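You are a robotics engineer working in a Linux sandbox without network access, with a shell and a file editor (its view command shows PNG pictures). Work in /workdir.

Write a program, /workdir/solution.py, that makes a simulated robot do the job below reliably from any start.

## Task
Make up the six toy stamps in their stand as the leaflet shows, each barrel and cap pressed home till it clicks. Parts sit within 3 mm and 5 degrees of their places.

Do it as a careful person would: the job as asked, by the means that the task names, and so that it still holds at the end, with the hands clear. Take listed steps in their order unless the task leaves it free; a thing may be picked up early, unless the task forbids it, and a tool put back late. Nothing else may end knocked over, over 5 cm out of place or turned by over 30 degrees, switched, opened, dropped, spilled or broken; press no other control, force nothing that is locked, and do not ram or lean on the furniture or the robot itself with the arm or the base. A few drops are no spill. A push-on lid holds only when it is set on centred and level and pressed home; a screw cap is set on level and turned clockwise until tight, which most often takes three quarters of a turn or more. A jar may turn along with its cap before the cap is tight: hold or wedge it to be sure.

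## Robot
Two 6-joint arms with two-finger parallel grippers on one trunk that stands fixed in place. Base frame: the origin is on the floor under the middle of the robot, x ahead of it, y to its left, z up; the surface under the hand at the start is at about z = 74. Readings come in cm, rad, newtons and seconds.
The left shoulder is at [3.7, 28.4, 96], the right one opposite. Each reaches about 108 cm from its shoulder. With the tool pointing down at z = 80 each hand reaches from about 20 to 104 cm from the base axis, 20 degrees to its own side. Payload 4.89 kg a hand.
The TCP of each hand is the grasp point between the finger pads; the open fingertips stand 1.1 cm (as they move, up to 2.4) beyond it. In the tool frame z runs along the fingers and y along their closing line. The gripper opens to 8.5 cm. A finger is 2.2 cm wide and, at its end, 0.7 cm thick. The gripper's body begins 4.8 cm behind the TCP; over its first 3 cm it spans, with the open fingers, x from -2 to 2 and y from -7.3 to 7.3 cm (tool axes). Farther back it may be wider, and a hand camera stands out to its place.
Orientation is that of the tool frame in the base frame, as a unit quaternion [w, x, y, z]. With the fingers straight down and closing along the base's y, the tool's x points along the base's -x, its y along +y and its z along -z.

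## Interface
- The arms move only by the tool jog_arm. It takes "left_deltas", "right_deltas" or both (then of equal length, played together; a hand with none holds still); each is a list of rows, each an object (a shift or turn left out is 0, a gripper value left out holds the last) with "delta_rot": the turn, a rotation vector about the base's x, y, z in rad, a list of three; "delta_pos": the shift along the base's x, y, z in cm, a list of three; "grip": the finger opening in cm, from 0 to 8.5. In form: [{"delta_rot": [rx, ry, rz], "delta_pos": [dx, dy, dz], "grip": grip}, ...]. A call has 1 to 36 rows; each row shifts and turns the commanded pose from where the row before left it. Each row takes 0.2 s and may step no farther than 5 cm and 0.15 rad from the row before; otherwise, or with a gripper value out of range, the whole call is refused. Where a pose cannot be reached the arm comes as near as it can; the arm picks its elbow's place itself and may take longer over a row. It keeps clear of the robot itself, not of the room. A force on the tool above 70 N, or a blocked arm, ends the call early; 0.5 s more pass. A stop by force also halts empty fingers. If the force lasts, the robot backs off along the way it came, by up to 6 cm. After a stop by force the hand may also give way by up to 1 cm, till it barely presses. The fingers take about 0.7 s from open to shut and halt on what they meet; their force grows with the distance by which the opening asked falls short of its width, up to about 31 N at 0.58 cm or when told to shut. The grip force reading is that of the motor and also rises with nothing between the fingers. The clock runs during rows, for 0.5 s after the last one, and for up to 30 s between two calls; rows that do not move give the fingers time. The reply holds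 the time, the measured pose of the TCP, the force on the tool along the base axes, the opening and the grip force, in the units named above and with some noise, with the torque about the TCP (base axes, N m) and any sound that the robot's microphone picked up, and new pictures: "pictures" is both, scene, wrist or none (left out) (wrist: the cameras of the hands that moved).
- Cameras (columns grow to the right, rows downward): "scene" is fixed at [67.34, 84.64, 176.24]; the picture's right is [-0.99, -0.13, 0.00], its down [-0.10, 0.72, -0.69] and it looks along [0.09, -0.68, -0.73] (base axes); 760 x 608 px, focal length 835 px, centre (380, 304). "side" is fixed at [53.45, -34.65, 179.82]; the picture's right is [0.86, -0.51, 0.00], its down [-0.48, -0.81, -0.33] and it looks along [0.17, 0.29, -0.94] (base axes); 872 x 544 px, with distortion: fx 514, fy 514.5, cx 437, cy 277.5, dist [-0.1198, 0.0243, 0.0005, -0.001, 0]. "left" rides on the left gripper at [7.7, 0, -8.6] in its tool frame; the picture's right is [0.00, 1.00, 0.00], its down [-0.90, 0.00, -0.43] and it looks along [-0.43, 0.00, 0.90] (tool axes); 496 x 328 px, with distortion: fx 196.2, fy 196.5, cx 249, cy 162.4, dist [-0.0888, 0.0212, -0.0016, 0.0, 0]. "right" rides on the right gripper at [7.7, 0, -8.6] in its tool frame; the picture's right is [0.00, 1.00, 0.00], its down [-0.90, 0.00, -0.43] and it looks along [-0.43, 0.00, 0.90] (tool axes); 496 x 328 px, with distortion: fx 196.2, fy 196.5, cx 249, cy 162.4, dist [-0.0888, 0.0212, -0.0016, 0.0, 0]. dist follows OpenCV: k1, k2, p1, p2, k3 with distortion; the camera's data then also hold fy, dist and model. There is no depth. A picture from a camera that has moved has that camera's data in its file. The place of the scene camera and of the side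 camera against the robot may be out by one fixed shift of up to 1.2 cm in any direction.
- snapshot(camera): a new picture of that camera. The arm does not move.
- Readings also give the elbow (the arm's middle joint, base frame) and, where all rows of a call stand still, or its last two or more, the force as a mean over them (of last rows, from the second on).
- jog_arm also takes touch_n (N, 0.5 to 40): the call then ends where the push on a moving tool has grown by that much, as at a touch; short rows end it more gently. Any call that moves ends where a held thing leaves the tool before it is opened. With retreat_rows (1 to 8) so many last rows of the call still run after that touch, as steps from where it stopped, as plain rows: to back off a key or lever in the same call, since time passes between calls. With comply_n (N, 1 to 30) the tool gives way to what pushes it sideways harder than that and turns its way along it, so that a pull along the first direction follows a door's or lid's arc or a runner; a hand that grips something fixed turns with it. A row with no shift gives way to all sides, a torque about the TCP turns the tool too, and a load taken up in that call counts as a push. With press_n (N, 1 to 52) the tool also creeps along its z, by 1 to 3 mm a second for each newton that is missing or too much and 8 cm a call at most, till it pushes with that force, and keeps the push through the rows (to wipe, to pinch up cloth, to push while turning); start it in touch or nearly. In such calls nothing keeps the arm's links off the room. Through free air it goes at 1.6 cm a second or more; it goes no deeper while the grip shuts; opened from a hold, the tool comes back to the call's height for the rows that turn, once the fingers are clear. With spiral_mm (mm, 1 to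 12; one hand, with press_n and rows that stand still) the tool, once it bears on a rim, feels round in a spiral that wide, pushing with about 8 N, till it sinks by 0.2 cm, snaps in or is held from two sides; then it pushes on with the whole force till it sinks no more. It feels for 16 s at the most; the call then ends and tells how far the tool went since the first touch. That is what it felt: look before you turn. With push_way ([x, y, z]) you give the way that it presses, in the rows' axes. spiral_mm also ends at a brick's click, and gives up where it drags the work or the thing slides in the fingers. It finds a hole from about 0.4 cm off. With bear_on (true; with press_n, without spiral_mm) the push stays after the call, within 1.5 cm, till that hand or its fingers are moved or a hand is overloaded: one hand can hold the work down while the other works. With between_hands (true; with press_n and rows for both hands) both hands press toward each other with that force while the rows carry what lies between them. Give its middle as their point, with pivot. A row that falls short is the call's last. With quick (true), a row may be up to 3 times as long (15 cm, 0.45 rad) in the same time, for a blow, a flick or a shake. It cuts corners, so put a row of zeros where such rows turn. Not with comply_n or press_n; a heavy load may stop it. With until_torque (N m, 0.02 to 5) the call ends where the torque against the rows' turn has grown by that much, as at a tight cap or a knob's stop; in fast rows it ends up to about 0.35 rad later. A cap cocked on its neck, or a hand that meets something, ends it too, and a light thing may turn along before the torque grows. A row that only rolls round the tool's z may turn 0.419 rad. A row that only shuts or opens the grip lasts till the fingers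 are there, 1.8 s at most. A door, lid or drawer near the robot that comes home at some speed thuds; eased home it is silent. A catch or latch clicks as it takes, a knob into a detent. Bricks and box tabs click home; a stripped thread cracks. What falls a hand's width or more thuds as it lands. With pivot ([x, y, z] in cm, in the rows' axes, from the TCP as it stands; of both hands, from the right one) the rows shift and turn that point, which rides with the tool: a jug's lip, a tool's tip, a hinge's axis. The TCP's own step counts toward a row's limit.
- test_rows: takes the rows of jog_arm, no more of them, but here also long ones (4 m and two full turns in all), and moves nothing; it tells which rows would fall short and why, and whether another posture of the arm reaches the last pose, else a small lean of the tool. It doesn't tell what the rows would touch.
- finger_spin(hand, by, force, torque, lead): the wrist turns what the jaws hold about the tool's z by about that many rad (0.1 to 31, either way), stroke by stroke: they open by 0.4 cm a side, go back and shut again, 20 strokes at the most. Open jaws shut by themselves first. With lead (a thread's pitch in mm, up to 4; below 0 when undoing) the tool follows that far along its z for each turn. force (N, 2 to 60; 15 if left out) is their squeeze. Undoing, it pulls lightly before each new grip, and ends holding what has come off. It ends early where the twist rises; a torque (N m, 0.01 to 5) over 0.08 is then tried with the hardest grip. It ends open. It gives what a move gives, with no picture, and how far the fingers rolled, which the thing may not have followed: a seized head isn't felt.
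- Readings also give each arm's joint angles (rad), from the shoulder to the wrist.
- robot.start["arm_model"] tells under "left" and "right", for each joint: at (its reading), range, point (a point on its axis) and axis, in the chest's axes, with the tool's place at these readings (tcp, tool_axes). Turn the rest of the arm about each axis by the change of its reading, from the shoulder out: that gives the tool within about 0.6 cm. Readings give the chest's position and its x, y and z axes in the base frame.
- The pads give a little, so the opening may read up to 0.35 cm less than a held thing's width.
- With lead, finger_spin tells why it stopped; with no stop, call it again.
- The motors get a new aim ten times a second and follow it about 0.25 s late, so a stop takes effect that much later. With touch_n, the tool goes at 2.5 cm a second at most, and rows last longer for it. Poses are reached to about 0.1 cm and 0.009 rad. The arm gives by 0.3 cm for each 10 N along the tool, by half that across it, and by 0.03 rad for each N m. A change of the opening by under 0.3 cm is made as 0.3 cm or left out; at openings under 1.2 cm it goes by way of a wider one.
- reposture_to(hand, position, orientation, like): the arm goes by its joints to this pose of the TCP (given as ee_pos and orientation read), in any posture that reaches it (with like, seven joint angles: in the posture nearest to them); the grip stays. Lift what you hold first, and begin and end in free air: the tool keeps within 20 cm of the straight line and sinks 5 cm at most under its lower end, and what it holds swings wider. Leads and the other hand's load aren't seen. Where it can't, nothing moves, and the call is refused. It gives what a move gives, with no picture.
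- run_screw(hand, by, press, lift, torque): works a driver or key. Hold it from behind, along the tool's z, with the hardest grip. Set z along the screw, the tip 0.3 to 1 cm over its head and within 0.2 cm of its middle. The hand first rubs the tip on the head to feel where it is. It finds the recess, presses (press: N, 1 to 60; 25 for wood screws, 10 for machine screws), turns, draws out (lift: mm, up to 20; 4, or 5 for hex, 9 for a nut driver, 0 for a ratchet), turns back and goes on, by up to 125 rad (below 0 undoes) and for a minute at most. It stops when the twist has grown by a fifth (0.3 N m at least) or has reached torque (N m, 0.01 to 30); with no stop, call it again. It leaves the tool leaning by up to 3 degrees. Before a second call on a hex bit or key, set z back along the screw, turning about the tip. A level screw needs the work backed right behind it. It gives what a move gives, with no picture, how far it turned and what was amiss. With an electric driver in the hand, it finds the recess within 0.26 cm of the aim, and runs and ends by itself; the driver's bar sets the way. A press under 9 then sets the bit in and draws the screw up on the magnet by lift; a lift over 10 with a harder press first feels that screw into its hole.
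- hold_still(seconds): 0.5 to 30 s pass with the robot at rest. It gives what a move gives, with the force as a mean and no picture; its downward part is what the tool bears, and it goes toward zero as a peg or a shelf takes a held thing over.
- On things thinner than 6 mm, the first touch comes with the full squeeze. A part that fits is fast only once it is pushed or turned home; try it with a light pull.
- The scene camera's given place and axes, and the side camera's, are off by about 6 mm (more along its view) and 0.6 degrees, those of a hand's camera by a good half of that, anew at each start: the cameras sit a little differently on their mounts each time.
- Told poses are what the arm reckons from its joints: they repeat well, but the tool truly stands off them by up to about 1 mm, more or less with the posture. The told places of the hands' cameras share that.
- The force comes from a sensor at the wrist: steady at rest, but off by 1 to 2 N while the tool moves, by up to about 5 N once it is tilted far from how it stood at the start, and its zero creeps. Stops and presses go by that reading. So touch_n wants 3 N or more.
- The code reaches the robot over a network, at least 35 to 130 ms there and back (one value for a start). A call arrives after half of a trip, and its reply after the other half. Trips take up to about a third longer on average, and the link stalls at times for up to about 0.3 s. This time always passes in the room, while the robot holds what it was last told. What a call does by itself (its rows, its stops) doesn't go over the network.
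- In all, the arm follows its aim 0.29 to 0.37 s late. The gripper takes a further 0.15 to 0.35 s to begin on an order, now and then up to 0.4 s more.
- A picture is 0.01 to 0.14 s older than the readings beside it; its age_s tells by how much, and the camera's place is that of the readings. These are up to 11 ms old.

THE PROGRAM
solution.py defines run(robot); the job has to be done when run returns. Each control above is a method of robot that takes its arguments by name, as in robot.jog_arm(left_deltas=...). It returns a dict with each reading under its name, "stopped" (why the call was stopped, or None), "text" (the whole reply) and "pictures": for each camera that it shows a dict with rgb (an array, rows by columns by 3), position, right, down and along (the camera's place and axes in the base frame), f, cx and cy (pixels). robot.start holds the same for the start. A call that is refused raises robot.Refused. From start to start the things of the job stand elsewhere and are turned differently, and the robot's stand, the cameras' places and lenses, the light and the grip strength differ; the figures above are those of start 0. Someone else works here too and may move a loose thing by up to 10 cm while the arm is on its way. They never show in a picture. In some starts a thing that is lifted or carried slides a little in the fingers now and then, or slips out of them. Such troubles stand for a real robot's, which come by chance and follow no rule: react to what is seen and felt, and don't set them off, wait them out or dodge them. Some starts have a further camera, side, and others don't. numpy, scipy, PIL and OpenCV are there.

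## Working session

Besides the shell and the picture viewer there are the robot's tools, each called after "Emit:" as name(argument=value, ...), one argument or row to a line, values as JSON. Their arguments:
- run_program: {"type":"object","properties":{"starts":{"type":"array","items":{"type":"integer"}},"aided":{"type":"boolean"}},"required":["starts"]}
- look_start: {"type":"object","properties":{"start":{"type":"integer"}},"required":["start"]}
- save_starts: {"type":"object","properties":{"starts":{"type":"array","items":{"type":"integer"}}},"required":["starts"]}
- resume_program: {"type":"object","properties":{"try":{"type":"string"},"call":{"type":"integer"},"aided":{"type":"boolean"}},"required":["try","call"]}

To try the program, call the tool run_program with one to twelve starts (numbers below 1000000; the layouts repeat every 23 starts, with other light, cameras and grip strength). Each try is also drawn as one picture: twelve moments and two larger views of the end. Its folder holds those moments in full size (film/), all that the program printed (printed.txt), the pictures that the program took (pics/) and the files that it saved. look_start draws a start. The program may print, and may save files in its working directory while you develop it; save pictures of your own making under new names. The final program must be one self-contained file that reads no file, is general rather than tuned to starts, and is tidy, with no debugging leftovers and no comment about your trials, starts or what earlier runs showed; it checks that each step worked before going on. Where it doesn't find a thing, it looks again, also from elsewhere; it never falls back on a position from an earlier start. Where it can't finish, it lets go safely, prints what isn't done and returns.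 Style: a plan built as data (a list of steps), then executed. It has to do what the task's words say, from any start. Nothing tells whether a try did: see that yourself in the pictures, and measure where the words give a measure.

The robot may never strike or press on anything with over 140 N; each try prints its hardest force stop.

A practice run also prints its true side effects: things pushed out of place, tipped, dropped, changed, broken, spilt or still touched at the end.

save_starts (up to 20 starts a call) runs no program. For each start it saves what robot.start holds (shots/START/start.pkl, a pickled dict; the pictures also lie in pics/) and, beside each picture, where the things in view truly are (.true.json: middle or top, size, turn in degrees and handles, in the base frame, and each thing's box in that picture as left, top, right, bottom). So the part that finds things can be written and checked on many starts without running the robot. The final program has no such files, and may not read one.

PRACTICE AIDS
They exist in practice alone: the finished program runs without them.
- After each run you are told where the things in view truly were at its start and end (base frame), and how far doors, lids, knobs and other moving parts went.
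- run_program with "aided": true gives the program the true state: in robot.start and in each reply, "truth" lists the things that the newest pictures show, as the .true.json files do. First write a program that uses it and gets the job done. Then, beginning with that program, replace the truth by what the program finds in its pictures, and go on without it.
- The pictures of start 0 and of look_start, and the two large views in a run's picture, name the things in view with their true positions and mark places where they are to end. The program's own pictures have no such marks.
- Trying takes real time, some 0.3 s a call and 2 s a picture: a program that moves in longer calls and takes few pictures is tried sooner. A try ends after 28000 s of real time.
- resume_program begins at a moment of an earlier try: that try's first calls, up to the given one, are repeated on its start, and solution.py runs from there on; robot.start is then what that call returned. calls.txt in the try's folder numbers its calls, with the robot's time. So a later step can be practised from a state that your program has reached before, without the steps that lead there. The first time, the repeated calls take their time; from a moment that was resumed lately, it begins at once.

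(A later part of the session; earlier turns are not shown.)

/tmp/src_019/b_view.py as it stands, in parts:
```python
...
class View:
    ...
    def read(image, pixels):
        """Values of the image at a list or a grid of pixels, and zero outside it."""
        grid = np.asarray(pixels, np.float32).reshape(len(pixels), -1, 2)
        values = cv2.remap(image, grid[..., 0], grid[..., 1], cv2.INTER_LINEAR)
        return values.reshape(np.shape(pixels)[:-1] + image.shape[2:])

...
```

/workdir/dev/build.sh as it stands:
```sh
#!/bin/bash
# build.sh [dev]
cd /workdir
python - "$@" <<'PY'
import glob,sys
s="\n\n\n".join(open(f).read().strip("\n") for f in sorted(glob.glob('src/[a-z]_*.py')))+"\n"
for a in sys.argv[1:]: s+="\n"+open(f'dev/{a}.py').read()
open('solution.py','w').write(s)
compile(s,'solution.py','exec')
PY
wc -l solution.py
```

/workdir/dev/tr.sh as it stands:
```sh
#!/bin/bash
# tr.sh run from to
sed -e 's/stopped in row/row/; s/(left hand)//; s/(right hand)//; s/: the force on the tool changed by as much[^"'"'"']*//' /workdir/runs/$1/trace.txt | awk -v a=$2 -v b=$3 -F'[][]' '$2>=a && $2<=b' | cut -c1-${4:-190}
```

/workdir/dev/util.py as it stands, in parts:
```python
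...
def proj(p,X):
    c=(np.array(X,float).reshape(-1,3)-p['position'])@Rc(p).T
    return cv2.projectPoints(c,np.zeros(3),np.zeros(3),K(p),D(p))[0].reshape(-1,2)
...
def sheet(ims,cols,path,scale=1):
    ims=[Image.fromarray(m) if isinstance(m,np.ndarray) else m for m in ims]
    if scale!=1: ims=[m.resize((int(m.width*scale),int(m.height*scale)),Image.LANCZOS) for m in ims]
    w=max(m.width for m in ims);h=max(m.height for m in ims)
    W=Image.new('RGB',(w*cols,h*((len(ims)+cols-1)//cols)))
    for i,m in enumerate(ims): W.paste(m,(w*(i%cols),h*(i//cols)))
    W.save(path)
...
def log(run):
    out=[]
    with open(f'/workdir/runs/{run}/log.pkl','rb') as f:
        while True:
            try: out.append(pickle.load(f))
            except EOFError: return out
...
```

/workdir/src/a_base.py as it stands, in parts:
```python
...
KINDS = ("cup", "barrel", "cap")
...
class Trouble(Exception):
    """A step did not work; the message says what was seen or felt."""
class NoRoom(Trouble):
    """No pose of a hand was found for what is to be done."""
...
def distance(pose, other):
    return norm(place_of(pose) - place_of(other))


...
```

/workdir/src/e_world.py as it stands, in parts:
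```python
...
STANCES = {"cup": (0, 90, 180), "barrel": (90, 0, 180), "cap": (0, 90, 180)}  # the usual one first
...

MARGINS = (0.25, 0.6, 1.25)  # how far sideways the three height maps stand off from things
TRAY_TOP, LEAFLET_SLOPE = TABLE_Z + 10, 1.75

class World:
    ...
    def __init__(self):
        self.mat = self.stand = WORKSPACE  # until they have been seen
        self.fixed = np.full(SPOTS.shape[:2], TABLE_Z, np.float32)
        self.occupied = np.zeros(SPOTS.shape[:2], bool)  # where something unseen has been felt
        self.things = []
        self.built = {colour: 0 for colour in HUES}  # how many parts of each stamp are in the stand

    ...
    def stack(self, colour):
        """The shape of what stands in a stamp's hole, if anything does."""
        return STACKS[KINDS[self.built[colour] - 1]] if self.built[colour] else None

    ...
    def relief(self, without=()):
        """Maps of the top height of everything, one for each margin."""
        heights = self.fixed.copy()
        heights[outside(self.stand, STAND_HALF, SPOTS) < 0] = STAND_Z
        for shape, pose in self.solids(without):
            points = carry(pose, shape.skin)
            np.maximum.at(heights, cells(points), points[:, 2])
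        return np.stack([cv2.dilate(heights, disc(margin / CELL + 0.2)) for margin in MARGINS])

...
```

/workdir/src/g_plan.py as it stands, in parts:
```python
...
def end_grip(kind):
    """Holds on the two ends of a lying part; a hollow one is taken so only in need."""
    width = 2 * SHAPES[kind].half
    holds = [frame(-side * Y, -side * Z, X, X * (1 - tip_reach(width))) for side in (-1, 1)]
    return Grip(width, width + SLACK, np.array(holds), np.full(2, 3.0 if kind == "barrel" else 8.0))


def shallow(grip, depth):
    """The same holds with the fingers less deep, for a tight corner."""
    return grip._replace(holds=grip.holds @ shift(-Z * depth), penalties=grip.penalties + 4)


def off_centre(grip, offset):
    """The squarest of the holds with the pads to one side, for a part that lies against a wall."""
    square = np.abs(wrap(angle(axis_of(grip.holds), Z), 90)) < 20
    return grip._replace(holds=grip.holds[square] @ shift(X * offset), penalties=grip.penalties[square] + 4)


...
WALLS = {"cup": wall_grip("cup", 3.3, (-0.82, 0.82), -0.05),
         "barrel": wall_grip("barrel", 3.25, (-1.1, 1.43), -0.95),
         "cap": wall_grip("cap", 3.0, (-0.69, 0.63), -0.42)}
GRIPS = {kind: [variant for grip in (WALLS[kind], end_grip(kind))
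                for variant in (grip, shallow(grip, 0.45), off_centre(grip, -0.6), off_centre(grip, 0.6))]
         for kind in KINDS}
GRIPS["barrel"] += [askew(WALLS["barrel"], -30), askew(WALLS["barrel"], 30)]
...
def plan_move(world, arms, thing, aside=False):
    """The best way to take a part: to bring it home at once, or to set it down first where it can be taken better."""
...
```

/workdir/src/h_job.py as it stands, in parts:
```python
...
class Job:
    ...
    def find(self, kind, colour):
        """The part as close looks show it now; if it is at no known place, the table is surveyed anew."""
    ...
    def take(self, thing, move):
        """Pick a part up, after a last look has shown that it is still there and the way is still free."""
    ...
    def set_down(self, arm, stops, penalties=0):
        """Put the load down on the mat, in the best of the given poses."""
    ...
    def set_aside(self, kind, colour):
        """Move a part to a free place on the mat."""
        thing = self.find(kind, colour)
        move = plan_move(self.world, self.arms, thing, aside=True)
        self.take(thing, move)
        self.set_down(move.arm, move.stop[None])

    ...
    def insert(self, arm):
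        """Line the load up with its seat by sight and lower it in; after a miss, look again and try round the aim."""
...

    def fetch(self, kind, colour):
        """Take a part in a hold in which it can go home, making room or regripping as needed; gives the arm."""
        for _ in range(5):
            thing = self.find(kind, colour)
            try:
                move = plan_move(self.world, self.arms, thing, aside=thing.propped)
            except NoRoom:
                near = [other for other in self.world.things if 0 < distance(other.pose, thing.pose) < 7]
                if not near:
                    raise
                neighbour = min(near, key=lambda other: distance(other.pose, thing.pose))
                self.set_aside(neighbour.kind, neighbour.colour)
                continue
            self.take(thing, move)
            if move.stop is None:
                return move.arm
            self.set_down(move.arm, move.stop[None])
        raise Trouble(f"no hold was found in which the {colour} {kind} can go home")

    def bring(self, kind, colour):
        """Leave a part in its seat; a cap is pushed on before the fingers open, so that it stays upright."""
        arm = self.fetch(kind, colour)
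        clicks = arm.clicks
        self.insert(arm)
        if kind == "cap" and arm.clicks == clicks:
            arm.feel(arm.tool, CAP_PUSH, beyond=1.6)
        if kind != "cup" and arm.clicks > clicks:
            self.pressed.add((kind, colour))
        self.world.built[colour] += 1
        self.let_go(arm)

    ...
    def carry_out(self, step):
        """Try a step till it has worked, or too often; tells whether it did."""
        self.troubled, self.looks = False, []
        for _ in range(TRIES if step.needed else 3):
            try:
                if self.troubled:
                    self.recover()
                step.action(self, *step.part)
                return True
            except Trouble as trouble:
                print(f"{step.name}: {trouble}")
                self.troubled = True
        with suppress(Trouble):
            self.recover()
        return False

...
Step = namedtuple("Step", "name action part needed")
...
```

```bash
cd /workdir; python - <<'E'
def sub(f,a,b):
    s=open(f).read(); assert s.count(a)==1,(f,a,s.count(a)); open(f,'w').write(s.replace(a,b))
W='/workdir/src/e_world.py'; H='/workdir/src/h_job.py'; G='/workdir/src/g_plan.py'
sub(W,'''MARGINS = (0.25, 0.6, 1.25)  # how far sideways the three height maps stand off from things
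''','''MARGINS, TIGHT_MARGINS = (0.25, 0.6, 1.25), (0, 0.6, 1.25)  # how far sideways three height maps stand off things
''')
sub(W,'''        self.things = []
''','''        self.things, self.margins = [], MARGINS
''')
sub(W,'for margin in MARGINS])','for margin in self.margins])')
sub(G,'''GRIPS = {kind: [variant for grip in (WALLS[kind], end_grip(kind))
                for variant in (grip, shallow(grip, 0.45), off_centre(grip, -0.6), off_centre(grip, 0.6))]
         for kind in KINDS}''','''GRIPS = {kind: [variant for grip in (WALLS[kind], end_grip(kind))
                for variant in (grip, shallow(grip, 0.45), *(off_centre(grip, x) for x in (-0.6, -0.3, 0.3, 0.6)))]
         for kind in KINDS}''')
s=open(H).read(); a=s.index('    def fetch(self, kind, colour):'); b=s.index('    def bring(self')
s=s[:a]+'''    def make_room(self, thing):
        """Move the nearest loose neighbour of a part away; if there is none, let the fingers go closer to things."""
        near = [other for other in self.world.things if 0 < distance(other.pose, thing.pose) < 7]
        if near:
            neighbour = min(near, key=lambda other: distance(other.pose, thing.pose))
            self.set_aside(neighbour.kind, neighbour.colour)
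        elif self.world.margins is MARGINS:
            self.world.margins = TIGHT_MARGINS
        else:
            raise NoRoom(f"there is no room to take the {thing.colour} {thing.kind}")

    def fetch(self, kind, colour):
        """Take a part in a hold in which it can go home, making room or regripping as needed; gives the arm."""
        for _ in range(5):
            thing = self.find(kind, colour)
            try:
                move = plan_move(self.world, self.arms, thing, aside=thing.propped)
            except NoRoom:
                self.make_room(thing)
                continue
            self.take(thing, move)
            if move.stop is None:
                return move.arm
            self.set_down(move.arm, move.stop[None])
            self.world.margins = MARGINS
        raise Trouble(f"no hold was found in which the {colour} {kind} can go home")

'''+s[b:]
open(H,'w').write(s)
sub(H,'''        self.troubled, self.looks = False, []
''','''        self.troubled, self.looks, self.world.margins = False, [], MARGINS
''')
E
python dev/mk_resume.py 019_start306:539:purple:cap 019_start321:294:yellow:cap; dev/build.sh trace hook_resume rec
cat > dev/hook_ends.py <<'E'

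# ---- development: lay hollow parts on their side and take them by their ends ----
def _ends(s,kind,colour):
    keep=STANCES[kind],GRIPS[kind]
    try:
        t=s.find(kind,colour); STANCES[kind]=(90,); m=plan_move(s.world,s.arms,t,aside=True); STANCES[kind]=keep[0]
        s.take(t,m); s.set_down(m.arm,m.stop[None])
        GRIPS[kind]=keep[1][6:]; s.set_aside(kind,colour)
        GRIPS[kind]=keep[1][8:9]; s.set_aside(kind,colour)
    finally: STANCES[kind],GRIPS[kind]=keep
PLAN=PLAN[:1]+[Step(f'ends {k} {c}',_ends,(k,c),False) for k,c in (('cup','red'),('cap','red'),('cap','blue'),('cup','orange'))]
E
```

```text
1824 solution.py
```

Emit:
resume_program(
  try="019_start306",
  call=538,
  aided=true,
)

```text
start 306: the program ran to its end; ended at 1725 s after 109 calls; force stops 0; side effects: none; picture: runs/024_start306/film.png
truly, at the start (base frame, cm): red dust cup middle [69.1, 6.7, 75.5], turned 149.0 degrees; orange dust cup middle [74.2, 21.5, 75.5], turned 142.0 degrees; yellow dust cup middle [63.4, -5.8, 75.5], turned -39.0 degrees; green dust cup middle [82.0, 10.6, 75.5], turned 23.0 degrees; blue dust cup middle [64.4, 15.6, 75.5], turned -73.0 degrees; purple dust cup middle [87.8, 7.0, 75.5], turned -67.0 degrees; red stamp barrel middle [65.6, -46.2, 75.6], turned -77.0 degrees; red picture cap middle [71.9, 14.3, 75.3], turned 104.0 degrees; orange stamp barrel middle [90.2, -6.8, 76.2], turned -25.0 degrees; orange picture cap middle [83.0, -40.9, 75.3], turned 123.0 degrees; yellow stamp barrel middle [72.9, -31.4, 76.2], turned 164.0 degrees; yellow picture cap middle [86.9, 17.9, 75.3], turned -16.0 degrees; green stamp barrel middle [93.5, -40.6, 76.2], turned 153.0 degrees; green picture cap middle [88.0,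 -36.6, 75.3], turned -5.0 degrees; blue stamp barrel middle [65.6, 0.7, 76.2], turned 153.0 degrees; blue picture cap middle [62.9, -33.6, 75.2], turned 2.0 degrees
truly, at the end (base frame, cm): red dust cup middle [82.8, -3.7, 77.5], turned 129.0 degrees; orange dust cup middle [82.8, -9.8, 77.5], turned 131.0 degrees; yellow dust cup middle [82.8, -16.1, 77.5], turned -55.0 degrees; green dust cup middle [76.6, -3.6, 77.5], turned 26.0 degrees; blue dust cup middle [76.6, -9.8, 77.5], turned -74.0 degrees; purple dust cup middle [76.6, -16.1, 77.5], turned -106.0 degrees; red stamp barrel middle [82.8, -3.7, 79.6], turned -144.0 degrees; red picture cap middle [82.8, -3.7, 81.7], turned -90.0 degrees; orange stamp barrel middle [82.8, -9.8, 79.6], turned -126.0 degrees; orange picture cap middle [82.8, -9.8, 81.7], turned 161.0 degrees; yellow stamp barrel middle [82.8, -16.1, 79.6], turned -61.0 degrees; yellow picture cap middle [82.8, -16.1, 81.7], turned -17.0 degrees; green stamp barrel middle [76.6, -3.6, 79.6], turned 119.0 degrees; green picture cap middle [76.6, -3.6, 81.7], turned 54.0 degrees; blue stamp barrel middle [76.6, -9.8, 79.6], turned 129.0 degrees; blue picture cap middle [76.6, -9.8, 81.7], turned -91.0 degrees
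[108] ('cap', 'purple') True
```

```bash
cd /workdir; dev/tr.sh 024_start306 0 999 170 | head -50; dev/build.sh trace hook_ends rec
```

```text
[35] find_propped: purple cap 0.86 [80.1, -5.66, 78.09] tilt 6.3 ax -154 x -121.5
[35] find: purple cap 0.86 [80.1, -5.66, 78.09] tilt 6.3 ax -154 x -121.5
[71] find_propped: purple cap 0.66 [80.09, -5.68, 78.04] tilt 5.8 ax -163 x -0.0
[71] find: purple cap 0.66 [80.09, -5.68, 78.04] tilt 5.8 ax -163 x -0.0
[71] plan: 7.1 right w3.0/4.0/0 lean -6 tilt 2 roll 16 stop [74.0, 6.0, 75.0]
[75]    right {'touch_n': 5} z 80.02 F [-0.8, 0.1, 0.7] w 4.06 []
[79]    right {'touch_n': 5} z 78.95 F [-0.6, -0.1, 0.1] w 3.04 []
[80]    right {'touch_n': 4} z 77.46 F [-0.8, -0.5, 1.1] w 3.04 ['row 16 ']
[84] find: purple cap 0.91 [74.02, 5.52, 75.29] tilt 0.0 ax -21 x -77.5
[84] plan: 0.3 right w3.0/4.0/0 lean 0 tilt 0 roll 43 stop None
[87]    right {'touch_n': 5} z 77.18 F [-1.0, -0.2, 0.6] w 4.06 []
[91] load: purple cap d [-0.02, -0.01, -0.16] rot [-0.0, 0.0, 0.0] world [76.68, -13.01, 85.4] tilt 0.2 ax 175 x -0.3
[91] find_seat: [-0.02, 0.02, -0.0]
[94]    right {'touch_n': 4} z 84.00 F [-1.2, -0.1, 0.2] w 2.96 ['row 10 ']
[95]    right {'touch_n': 6} z 83.63 F [-1.0, 0.2, 1.7] w 2.96 ['row 8 ']
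[96]    right {'touch_n': 11} z 83.50 F [-1.0, -0.1, 2.0] w 2.96 ['heard: snap', 'row 8 ']
[100] inspect: purple cap [76.65, -16.04, 81.69] tilt 0.0 ax 28 x 14.4 off [-0.01, -0.04, -0.01]
[102]    right {'touch_n': 5} z 83.74 F [-1.0, 0.2, 0.4] w 4.02 []
[106] true_up: purple 14.5
[108] inspect: purple cap [76.61, -16.12, 81.69] tilt 0.0 ax -22 x -0.6 off [-0.05, -0.13, -0.01]
[108] fit: ===== purple cap done t=1640.6,1720.5 cpu 24
[108] !!! ('cap', 'purple') True
1821 solution.py
```

Emit:
run_program(
  starts=[316],
  aided=true,
)

```text
start 316: the program ran to its end; ended at 690 s after 240 calls; force stops 0; side effects: none; picture: runs/025_start316/film.png
truly, at the start (base frame, cm): red dust cup middle [78.0, 34.5, 75.5], turned -18.0 degrees; orange dust cup middle [92.5, 27.0, 75.5], turned 109.0 degrees; yellow dust cup middle [77.9, -8.2, 75.5], turned -45.0 degrees; green dust cup middle [73.0, 21.5, 75.5], turned -117.0 degrees; blue dust cup middle [70.0, 36.6, 75.5], turned -33.0 degrees; purple dust cup middle [84.1, 28.2, 75.5], turned -10.0 degrees; red stamp barrel middle [81.3, -19.1, 76.2], turned 91.0 degrees; red picture cap middle [70.5, 15.3, 75.3], turned 83.0 degrees; orange stamp barrel middle [70.0, 4.2, 76.2], turned 20.0 degrees; orange picture cap middle [64.8, -20.2, 75.3], turned -59.0 degrees; yellow stamp barrel middle [63.7, -4.4, 76.2], turned 133.0 degrees; yellow picture cap middle [67.4, 28.6, 75.3], turned -42.0 degrees; green stamp barrel middle [71.7, -15.7, 76.2], turned 92.0 degrees; green picture cap middle [94.8, -22.1, 75.1], turned -120.0 degrees; blue stamp barrel middle [79.5, 20.1, 76.2], turned 28.0 degrees; blue picture cap middle [68.9, -29.0, 75.3], turned 167.0 degrees
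truly, at the end (base frame, cm): red dust cup middle [88.1, 35.0, 76.3], turned -53.0 degrees; orange dust cup middle [67.5, 11.5, 76.3], turned -151.0 degrees; yellow dust cup middle [77.9, -8.2, 75.5], turned -45.0 degrees; green dust cup middle [73.0, 21.5, 75.5], turned -117.0 degrees; blue dust cup middle [70.0, 36.6, 75.5], turned -33.0 degrees; purple dust cup middle [84.1, 28.2, 75.5], turned -10.0 degrees; red stamp barrel middle [81.3, -19.0, 76.2], turned 91.0 degrees; red picture cap middle [75.9, 28.7, 76.1], turned -171.0 degrees; orange stamp barrel middle [70.0, 4.2, 76.2], turned 20.0 degrees; orange picture cap middle [64.8, -20.2, 75.3], turned -59.0 degrees; yellow stamp barrel middle [63.7, -4.4, 76.2], turned 133.0 degrees; yellow picture cap middle [67.4, 28.6, 75.3], turned -42.0 degrees; green stamp barrel middle [71.7, -15.7, 76.2], turned 92.0 degrees; green picture cap middle [94.7, -22.1, 75.1], turned -120.0 degrees; blue stamp barrel middle [79.5, 20.1, 76.2], turned 28.0 degrees; blue picture cap middle [69.8, -8.9, 76.1], turned 18.0 degrees
[133] ends cap blue: there is no room to take the blue cap
[162] ends cap blue: the blue cap, or something beside it, has moved
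[239] All six stamps are made up.
```

```bash
cd /workdir; dev/tr.sh 025_start316 40 999 150 | grep -v "touch_n': 5" | head -70
```

```text
[43]    slab [78.5, 5.0, 74.6] tilt 0.0 ax 0 x 0.0 -> [78.61, 5.18, 74.6] tilt 0.0 ax 0 x 0.1 share 0.73
[45] find: red cup 0.86 [78.1, 34.46, 75.5] tilt 0.0 ax -145 x 0.0
[45] plan: 7.4 left w3.3/4.3/0 lean -42 tilt 42 roll -28 stop [88.0, 34.0, 76.0]
[53]    left {'touch_n': 4} z 77.49 F [2.9, 2.1, -0.5] w 3.32 ['row 16 ']
[57] find: red cup 0.78 [88.49, 34.3, 76.25] tilt 90.0 ax -168 x -167.6
[57] plan: 13.7 left w1.76/2.76/8 lean 0 tilt 24 roll 73 stop [76.0, 29.0, 76.0]
[65]    left {'touch_n': 4} z 77.65 F [-0.3, -0.8, 0.7] w 1.76 ['row 16 ']
[67] set_aside: red cup
[69] find: red cup 0.82 [76.16, 28.86, 76.25] tilt 90.0 ax -144 x -143.6
[69] plan: 17.6 left w1.76/2.76/12 lean 0 tilt 12 roll 49 stop [88.0, 34.0, 76.0]
[77]    left {'touch_n': 4} z 77.57 F [-0.3, 0.0, 0.6] w 1.8 ['row 16 ']
[79] set_aside: red cup
[81] find: red cap 0.90 [70.57, 15.25, 75.29] tilt 0.0 ax -83 x 172.3
[81] plan: 26.5 left w3.0/4.0/0 lean -42 tilt 42 roll -146 stop [76.0, 29.0, 76.0]
[90]    left {'touch_n': 4} z 77.52 F [1.5, 2.0, -1.1] w 2.96 ['row 16 ']
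[94] find: red cap 0.55 [76.04, 28.81, 76.1] tilt 90.0 ax -166 x 13.9
[94] plan: 31.6 left w1.38/2.38/8 lean 0 tilt 24 roll 67 stop [68.0, 12.0, 76.0]
[102]    left {'touch_n': 4} z 77.34 F [-1.3, -0.6, 1.2] w 1.4 ['row 16 ']
[104] set_aside: red cap
[106] find: red cap 0.70 [67.63, 11.89, 76.1] tilt 90.0 ax -99 x 81.2
[106] plan: 35.5 left w1.38/2.38/12 lean 0 tilt 12 roll -5 stop [76.0, 29.0, 76.0]
[114]    left {'touch_n': 4} z 77.66 F [2.0, 2.3, -0.1] w 1.4 ['row 16 ']
[116] set_aside: red cap
[121] find: blue cap 0.86 [68.92, -29.03, 75.31] tilt 0.7 ax -135 x -101.5
[121] plan: 25.4 right w3.0/4.0/0 lean -42 tilt 41 roll -4 stop [86.0, -10.0, 76.0]
[129]    right {'touch_n': 4} z 77.46 F [0.5, -0.4, 1.8] w 3.0 ['row 16 ']
[133] find: blue cap 0.46 [85.72, -10.15, 75.29] tilt 180.0 ax 142 x -180.0
[133] !!! ends cap blue: there is no room to take the blue cap
[136] find: blue cap 0.68 [85.59, -10.14, 76.1] tilt 90.0 ax 171 x -9.3
[136] plan: 25.4 right w3.0/4.0/0 lean -48 tilt 42 roll 22 stop [70.0, -9.0, 76.0]
[144]    right {'touch_n': 4} z 77.46 F [-0.3, 0.4, 0.5] w 2.96 ['row 16 ']
[148] find: blue cap 0.46 [70.63, -8.77, 76.1] tilt 90.0 ax -148 x 32.7
[148] plan: 31.6 right w1.38/2.38/8 lean 0 tilt 24 roll 65 stop [86.0, -10.0, 76.0]
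[156]    right {'touch_n': 4} z 77.46 F [-0.1, 0.3, 0.8] w 1.4 ['row 16 ']
[158] set_aside: blue cap
[160] find: blue cap 0.52 [84.79, -10.52, 76.1] tilt 90.0 ax -49 x 131.6
[160] plan: 35.5 right w1.38/2.38/12 lean 0 tilt 0 roll -28 stop [70.0, -8.0, 76.0]
[162] !!! ends cap blue: the blue cap, or something beside it, has moved
[165] find: blue cap 0.68 [84.91, -10.77, 76.1] tilt 90.0 ax -72 x 108.3
[165] plan: 25.7 right w3.0/4.0/0 lean -48 tilt 42 roll -113 stop [70.0, -8.0, 76.0]
[174]    right {'touch_n': 4} z 77.53 F [-0.3, 0.5, 0.3] w 3.0 ['row 16 ']
[178] find: blue cap 0.69 [70.67, -8.55, 76.1] tilt 90.0 ax -145 x -145.0
[178] plan: 31.6 right w1.38/2.38/8 lean 0 tilt 24 roll 62 stop [86.0, -10.0, 76.0]
[186]    right {'touch_n': 4} z 77.46 F [-0.6, 0.0, 0.2] w 1.4 ['row 16 ']
[188] set_aside: blue cap
[190] find: blue cap 0.69 [85.13, -10.73, 76.1] tilt 90.0 ax -71 x 109.1
[190] plan: 35.5 right w1.38/2.38/12 lean 0 tilt 36 roll -6 stop [70.0, -8.0, 76.0]
[198]    right {'touch_n': 4} z 77.30 F [0.4, 0.0, -0.4] w 1.4 ['row 17 ']
[200] set_aside: blue cap
[205] find: orange cup 0.90 [92.61, 26.9, 75.48] tilt 2.4 ax -161 x -0.0
[205] plan: 7.6 left w3.3/4.3/0 lean -42 tilt 41 roll -69 stop [68.0, 12.0, 76.0]
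[213]    left {'touch_n': 4} z 77.40 F [1.9, 3.6, -0.7] w 3.32 ['row 16 ']
[217] find: orange cup 0.79 [67.84, 11.9, 76.25] tilt 90.0 ax 169 x 169.0
[217] plan: 13.8 left w1.76/2.76/8 lean 0 tilt 36 roll -78 stop [80.0, 35.0, 76.0]
[225]    left {'touch_n': 4} z 77.50 F [0.9, 1.3, -1.2] w 1.76 ['row 15 ']
[227] set_aside: orange cup
[229] find: orange cup 0.82 [80.23, 35.2, 76.25] tilt 90.0 ax 145 x 145.5
[229] plan: 17.7 left w1.76/2.76/12 lean 0 tilt 12 roll -46 stop [68.0, 12.0, 76.0]
[237]    left {'touch_n': 4} z 77.58 F [-0.5, 0.8, 0.5] w 1.8 ['row 16 ']
[239] set_aside: orange cup
[239] !!! All six stamps are made up.
```

```bash
cd /workdir; cat > dev/t_purple.py <<'E'
# t_purple.py run:call:x,y,z ... rectified crops, up = +x
import sys; sys.path.insert(0,'/workdir/dev')
from util import *
ims=[]
for a in sys.argv[1:]:
    run,i,c=a.split(':'); c=np.array(eval(c),float); p=list(log(run)[int(i)][2]['pictures'].values())[0]
    s=np.linspace(2.5,-2.5,300); P=np.stack(np.meshgrid(s,s,[0],indexing='ij'),-1)[:,:,0]+c
    uv=proj(p,P).reshape(300,300,2).astype(np.float32); ims.append(cv2.remap(p['rgb'],uv[...,0],uv[...,1],cv2.INTER_CUBIC))
sheet(ims,5,'/workdir/v/a.png',1)
E
python dev/t_purple.py 024_start306:84:74.02,5.52,75.98 024_start306:86:74.02,5.52,75.98 024_start306:100:76.65,-16.04,82.38 024_start306:108:76.65,-16.04,82.38
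```

```text
(no output)
```

View /workdir/v/a.png

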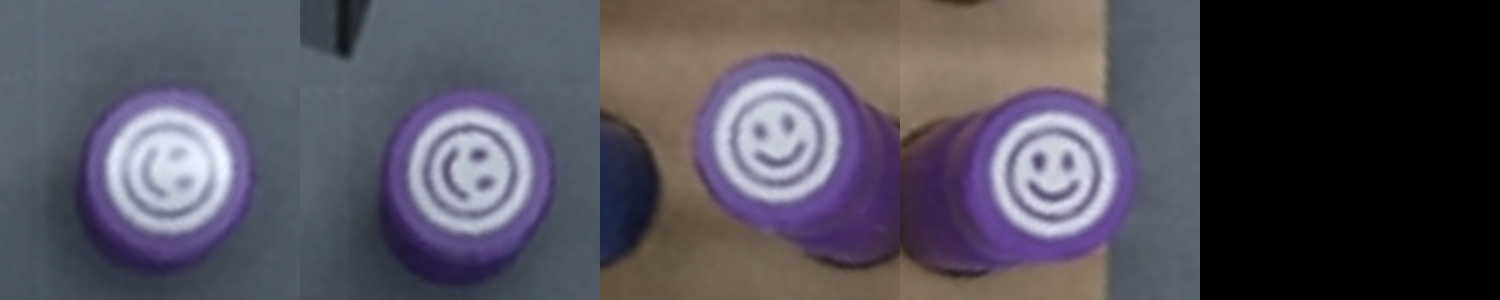

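```bash
cd /workdir; dev/build.sh trace hook_drop rec; df -h /workdir | tail -1
```

```text
1821 solution.py
/dev/vda        252G  9.5G   72G  12% /
```

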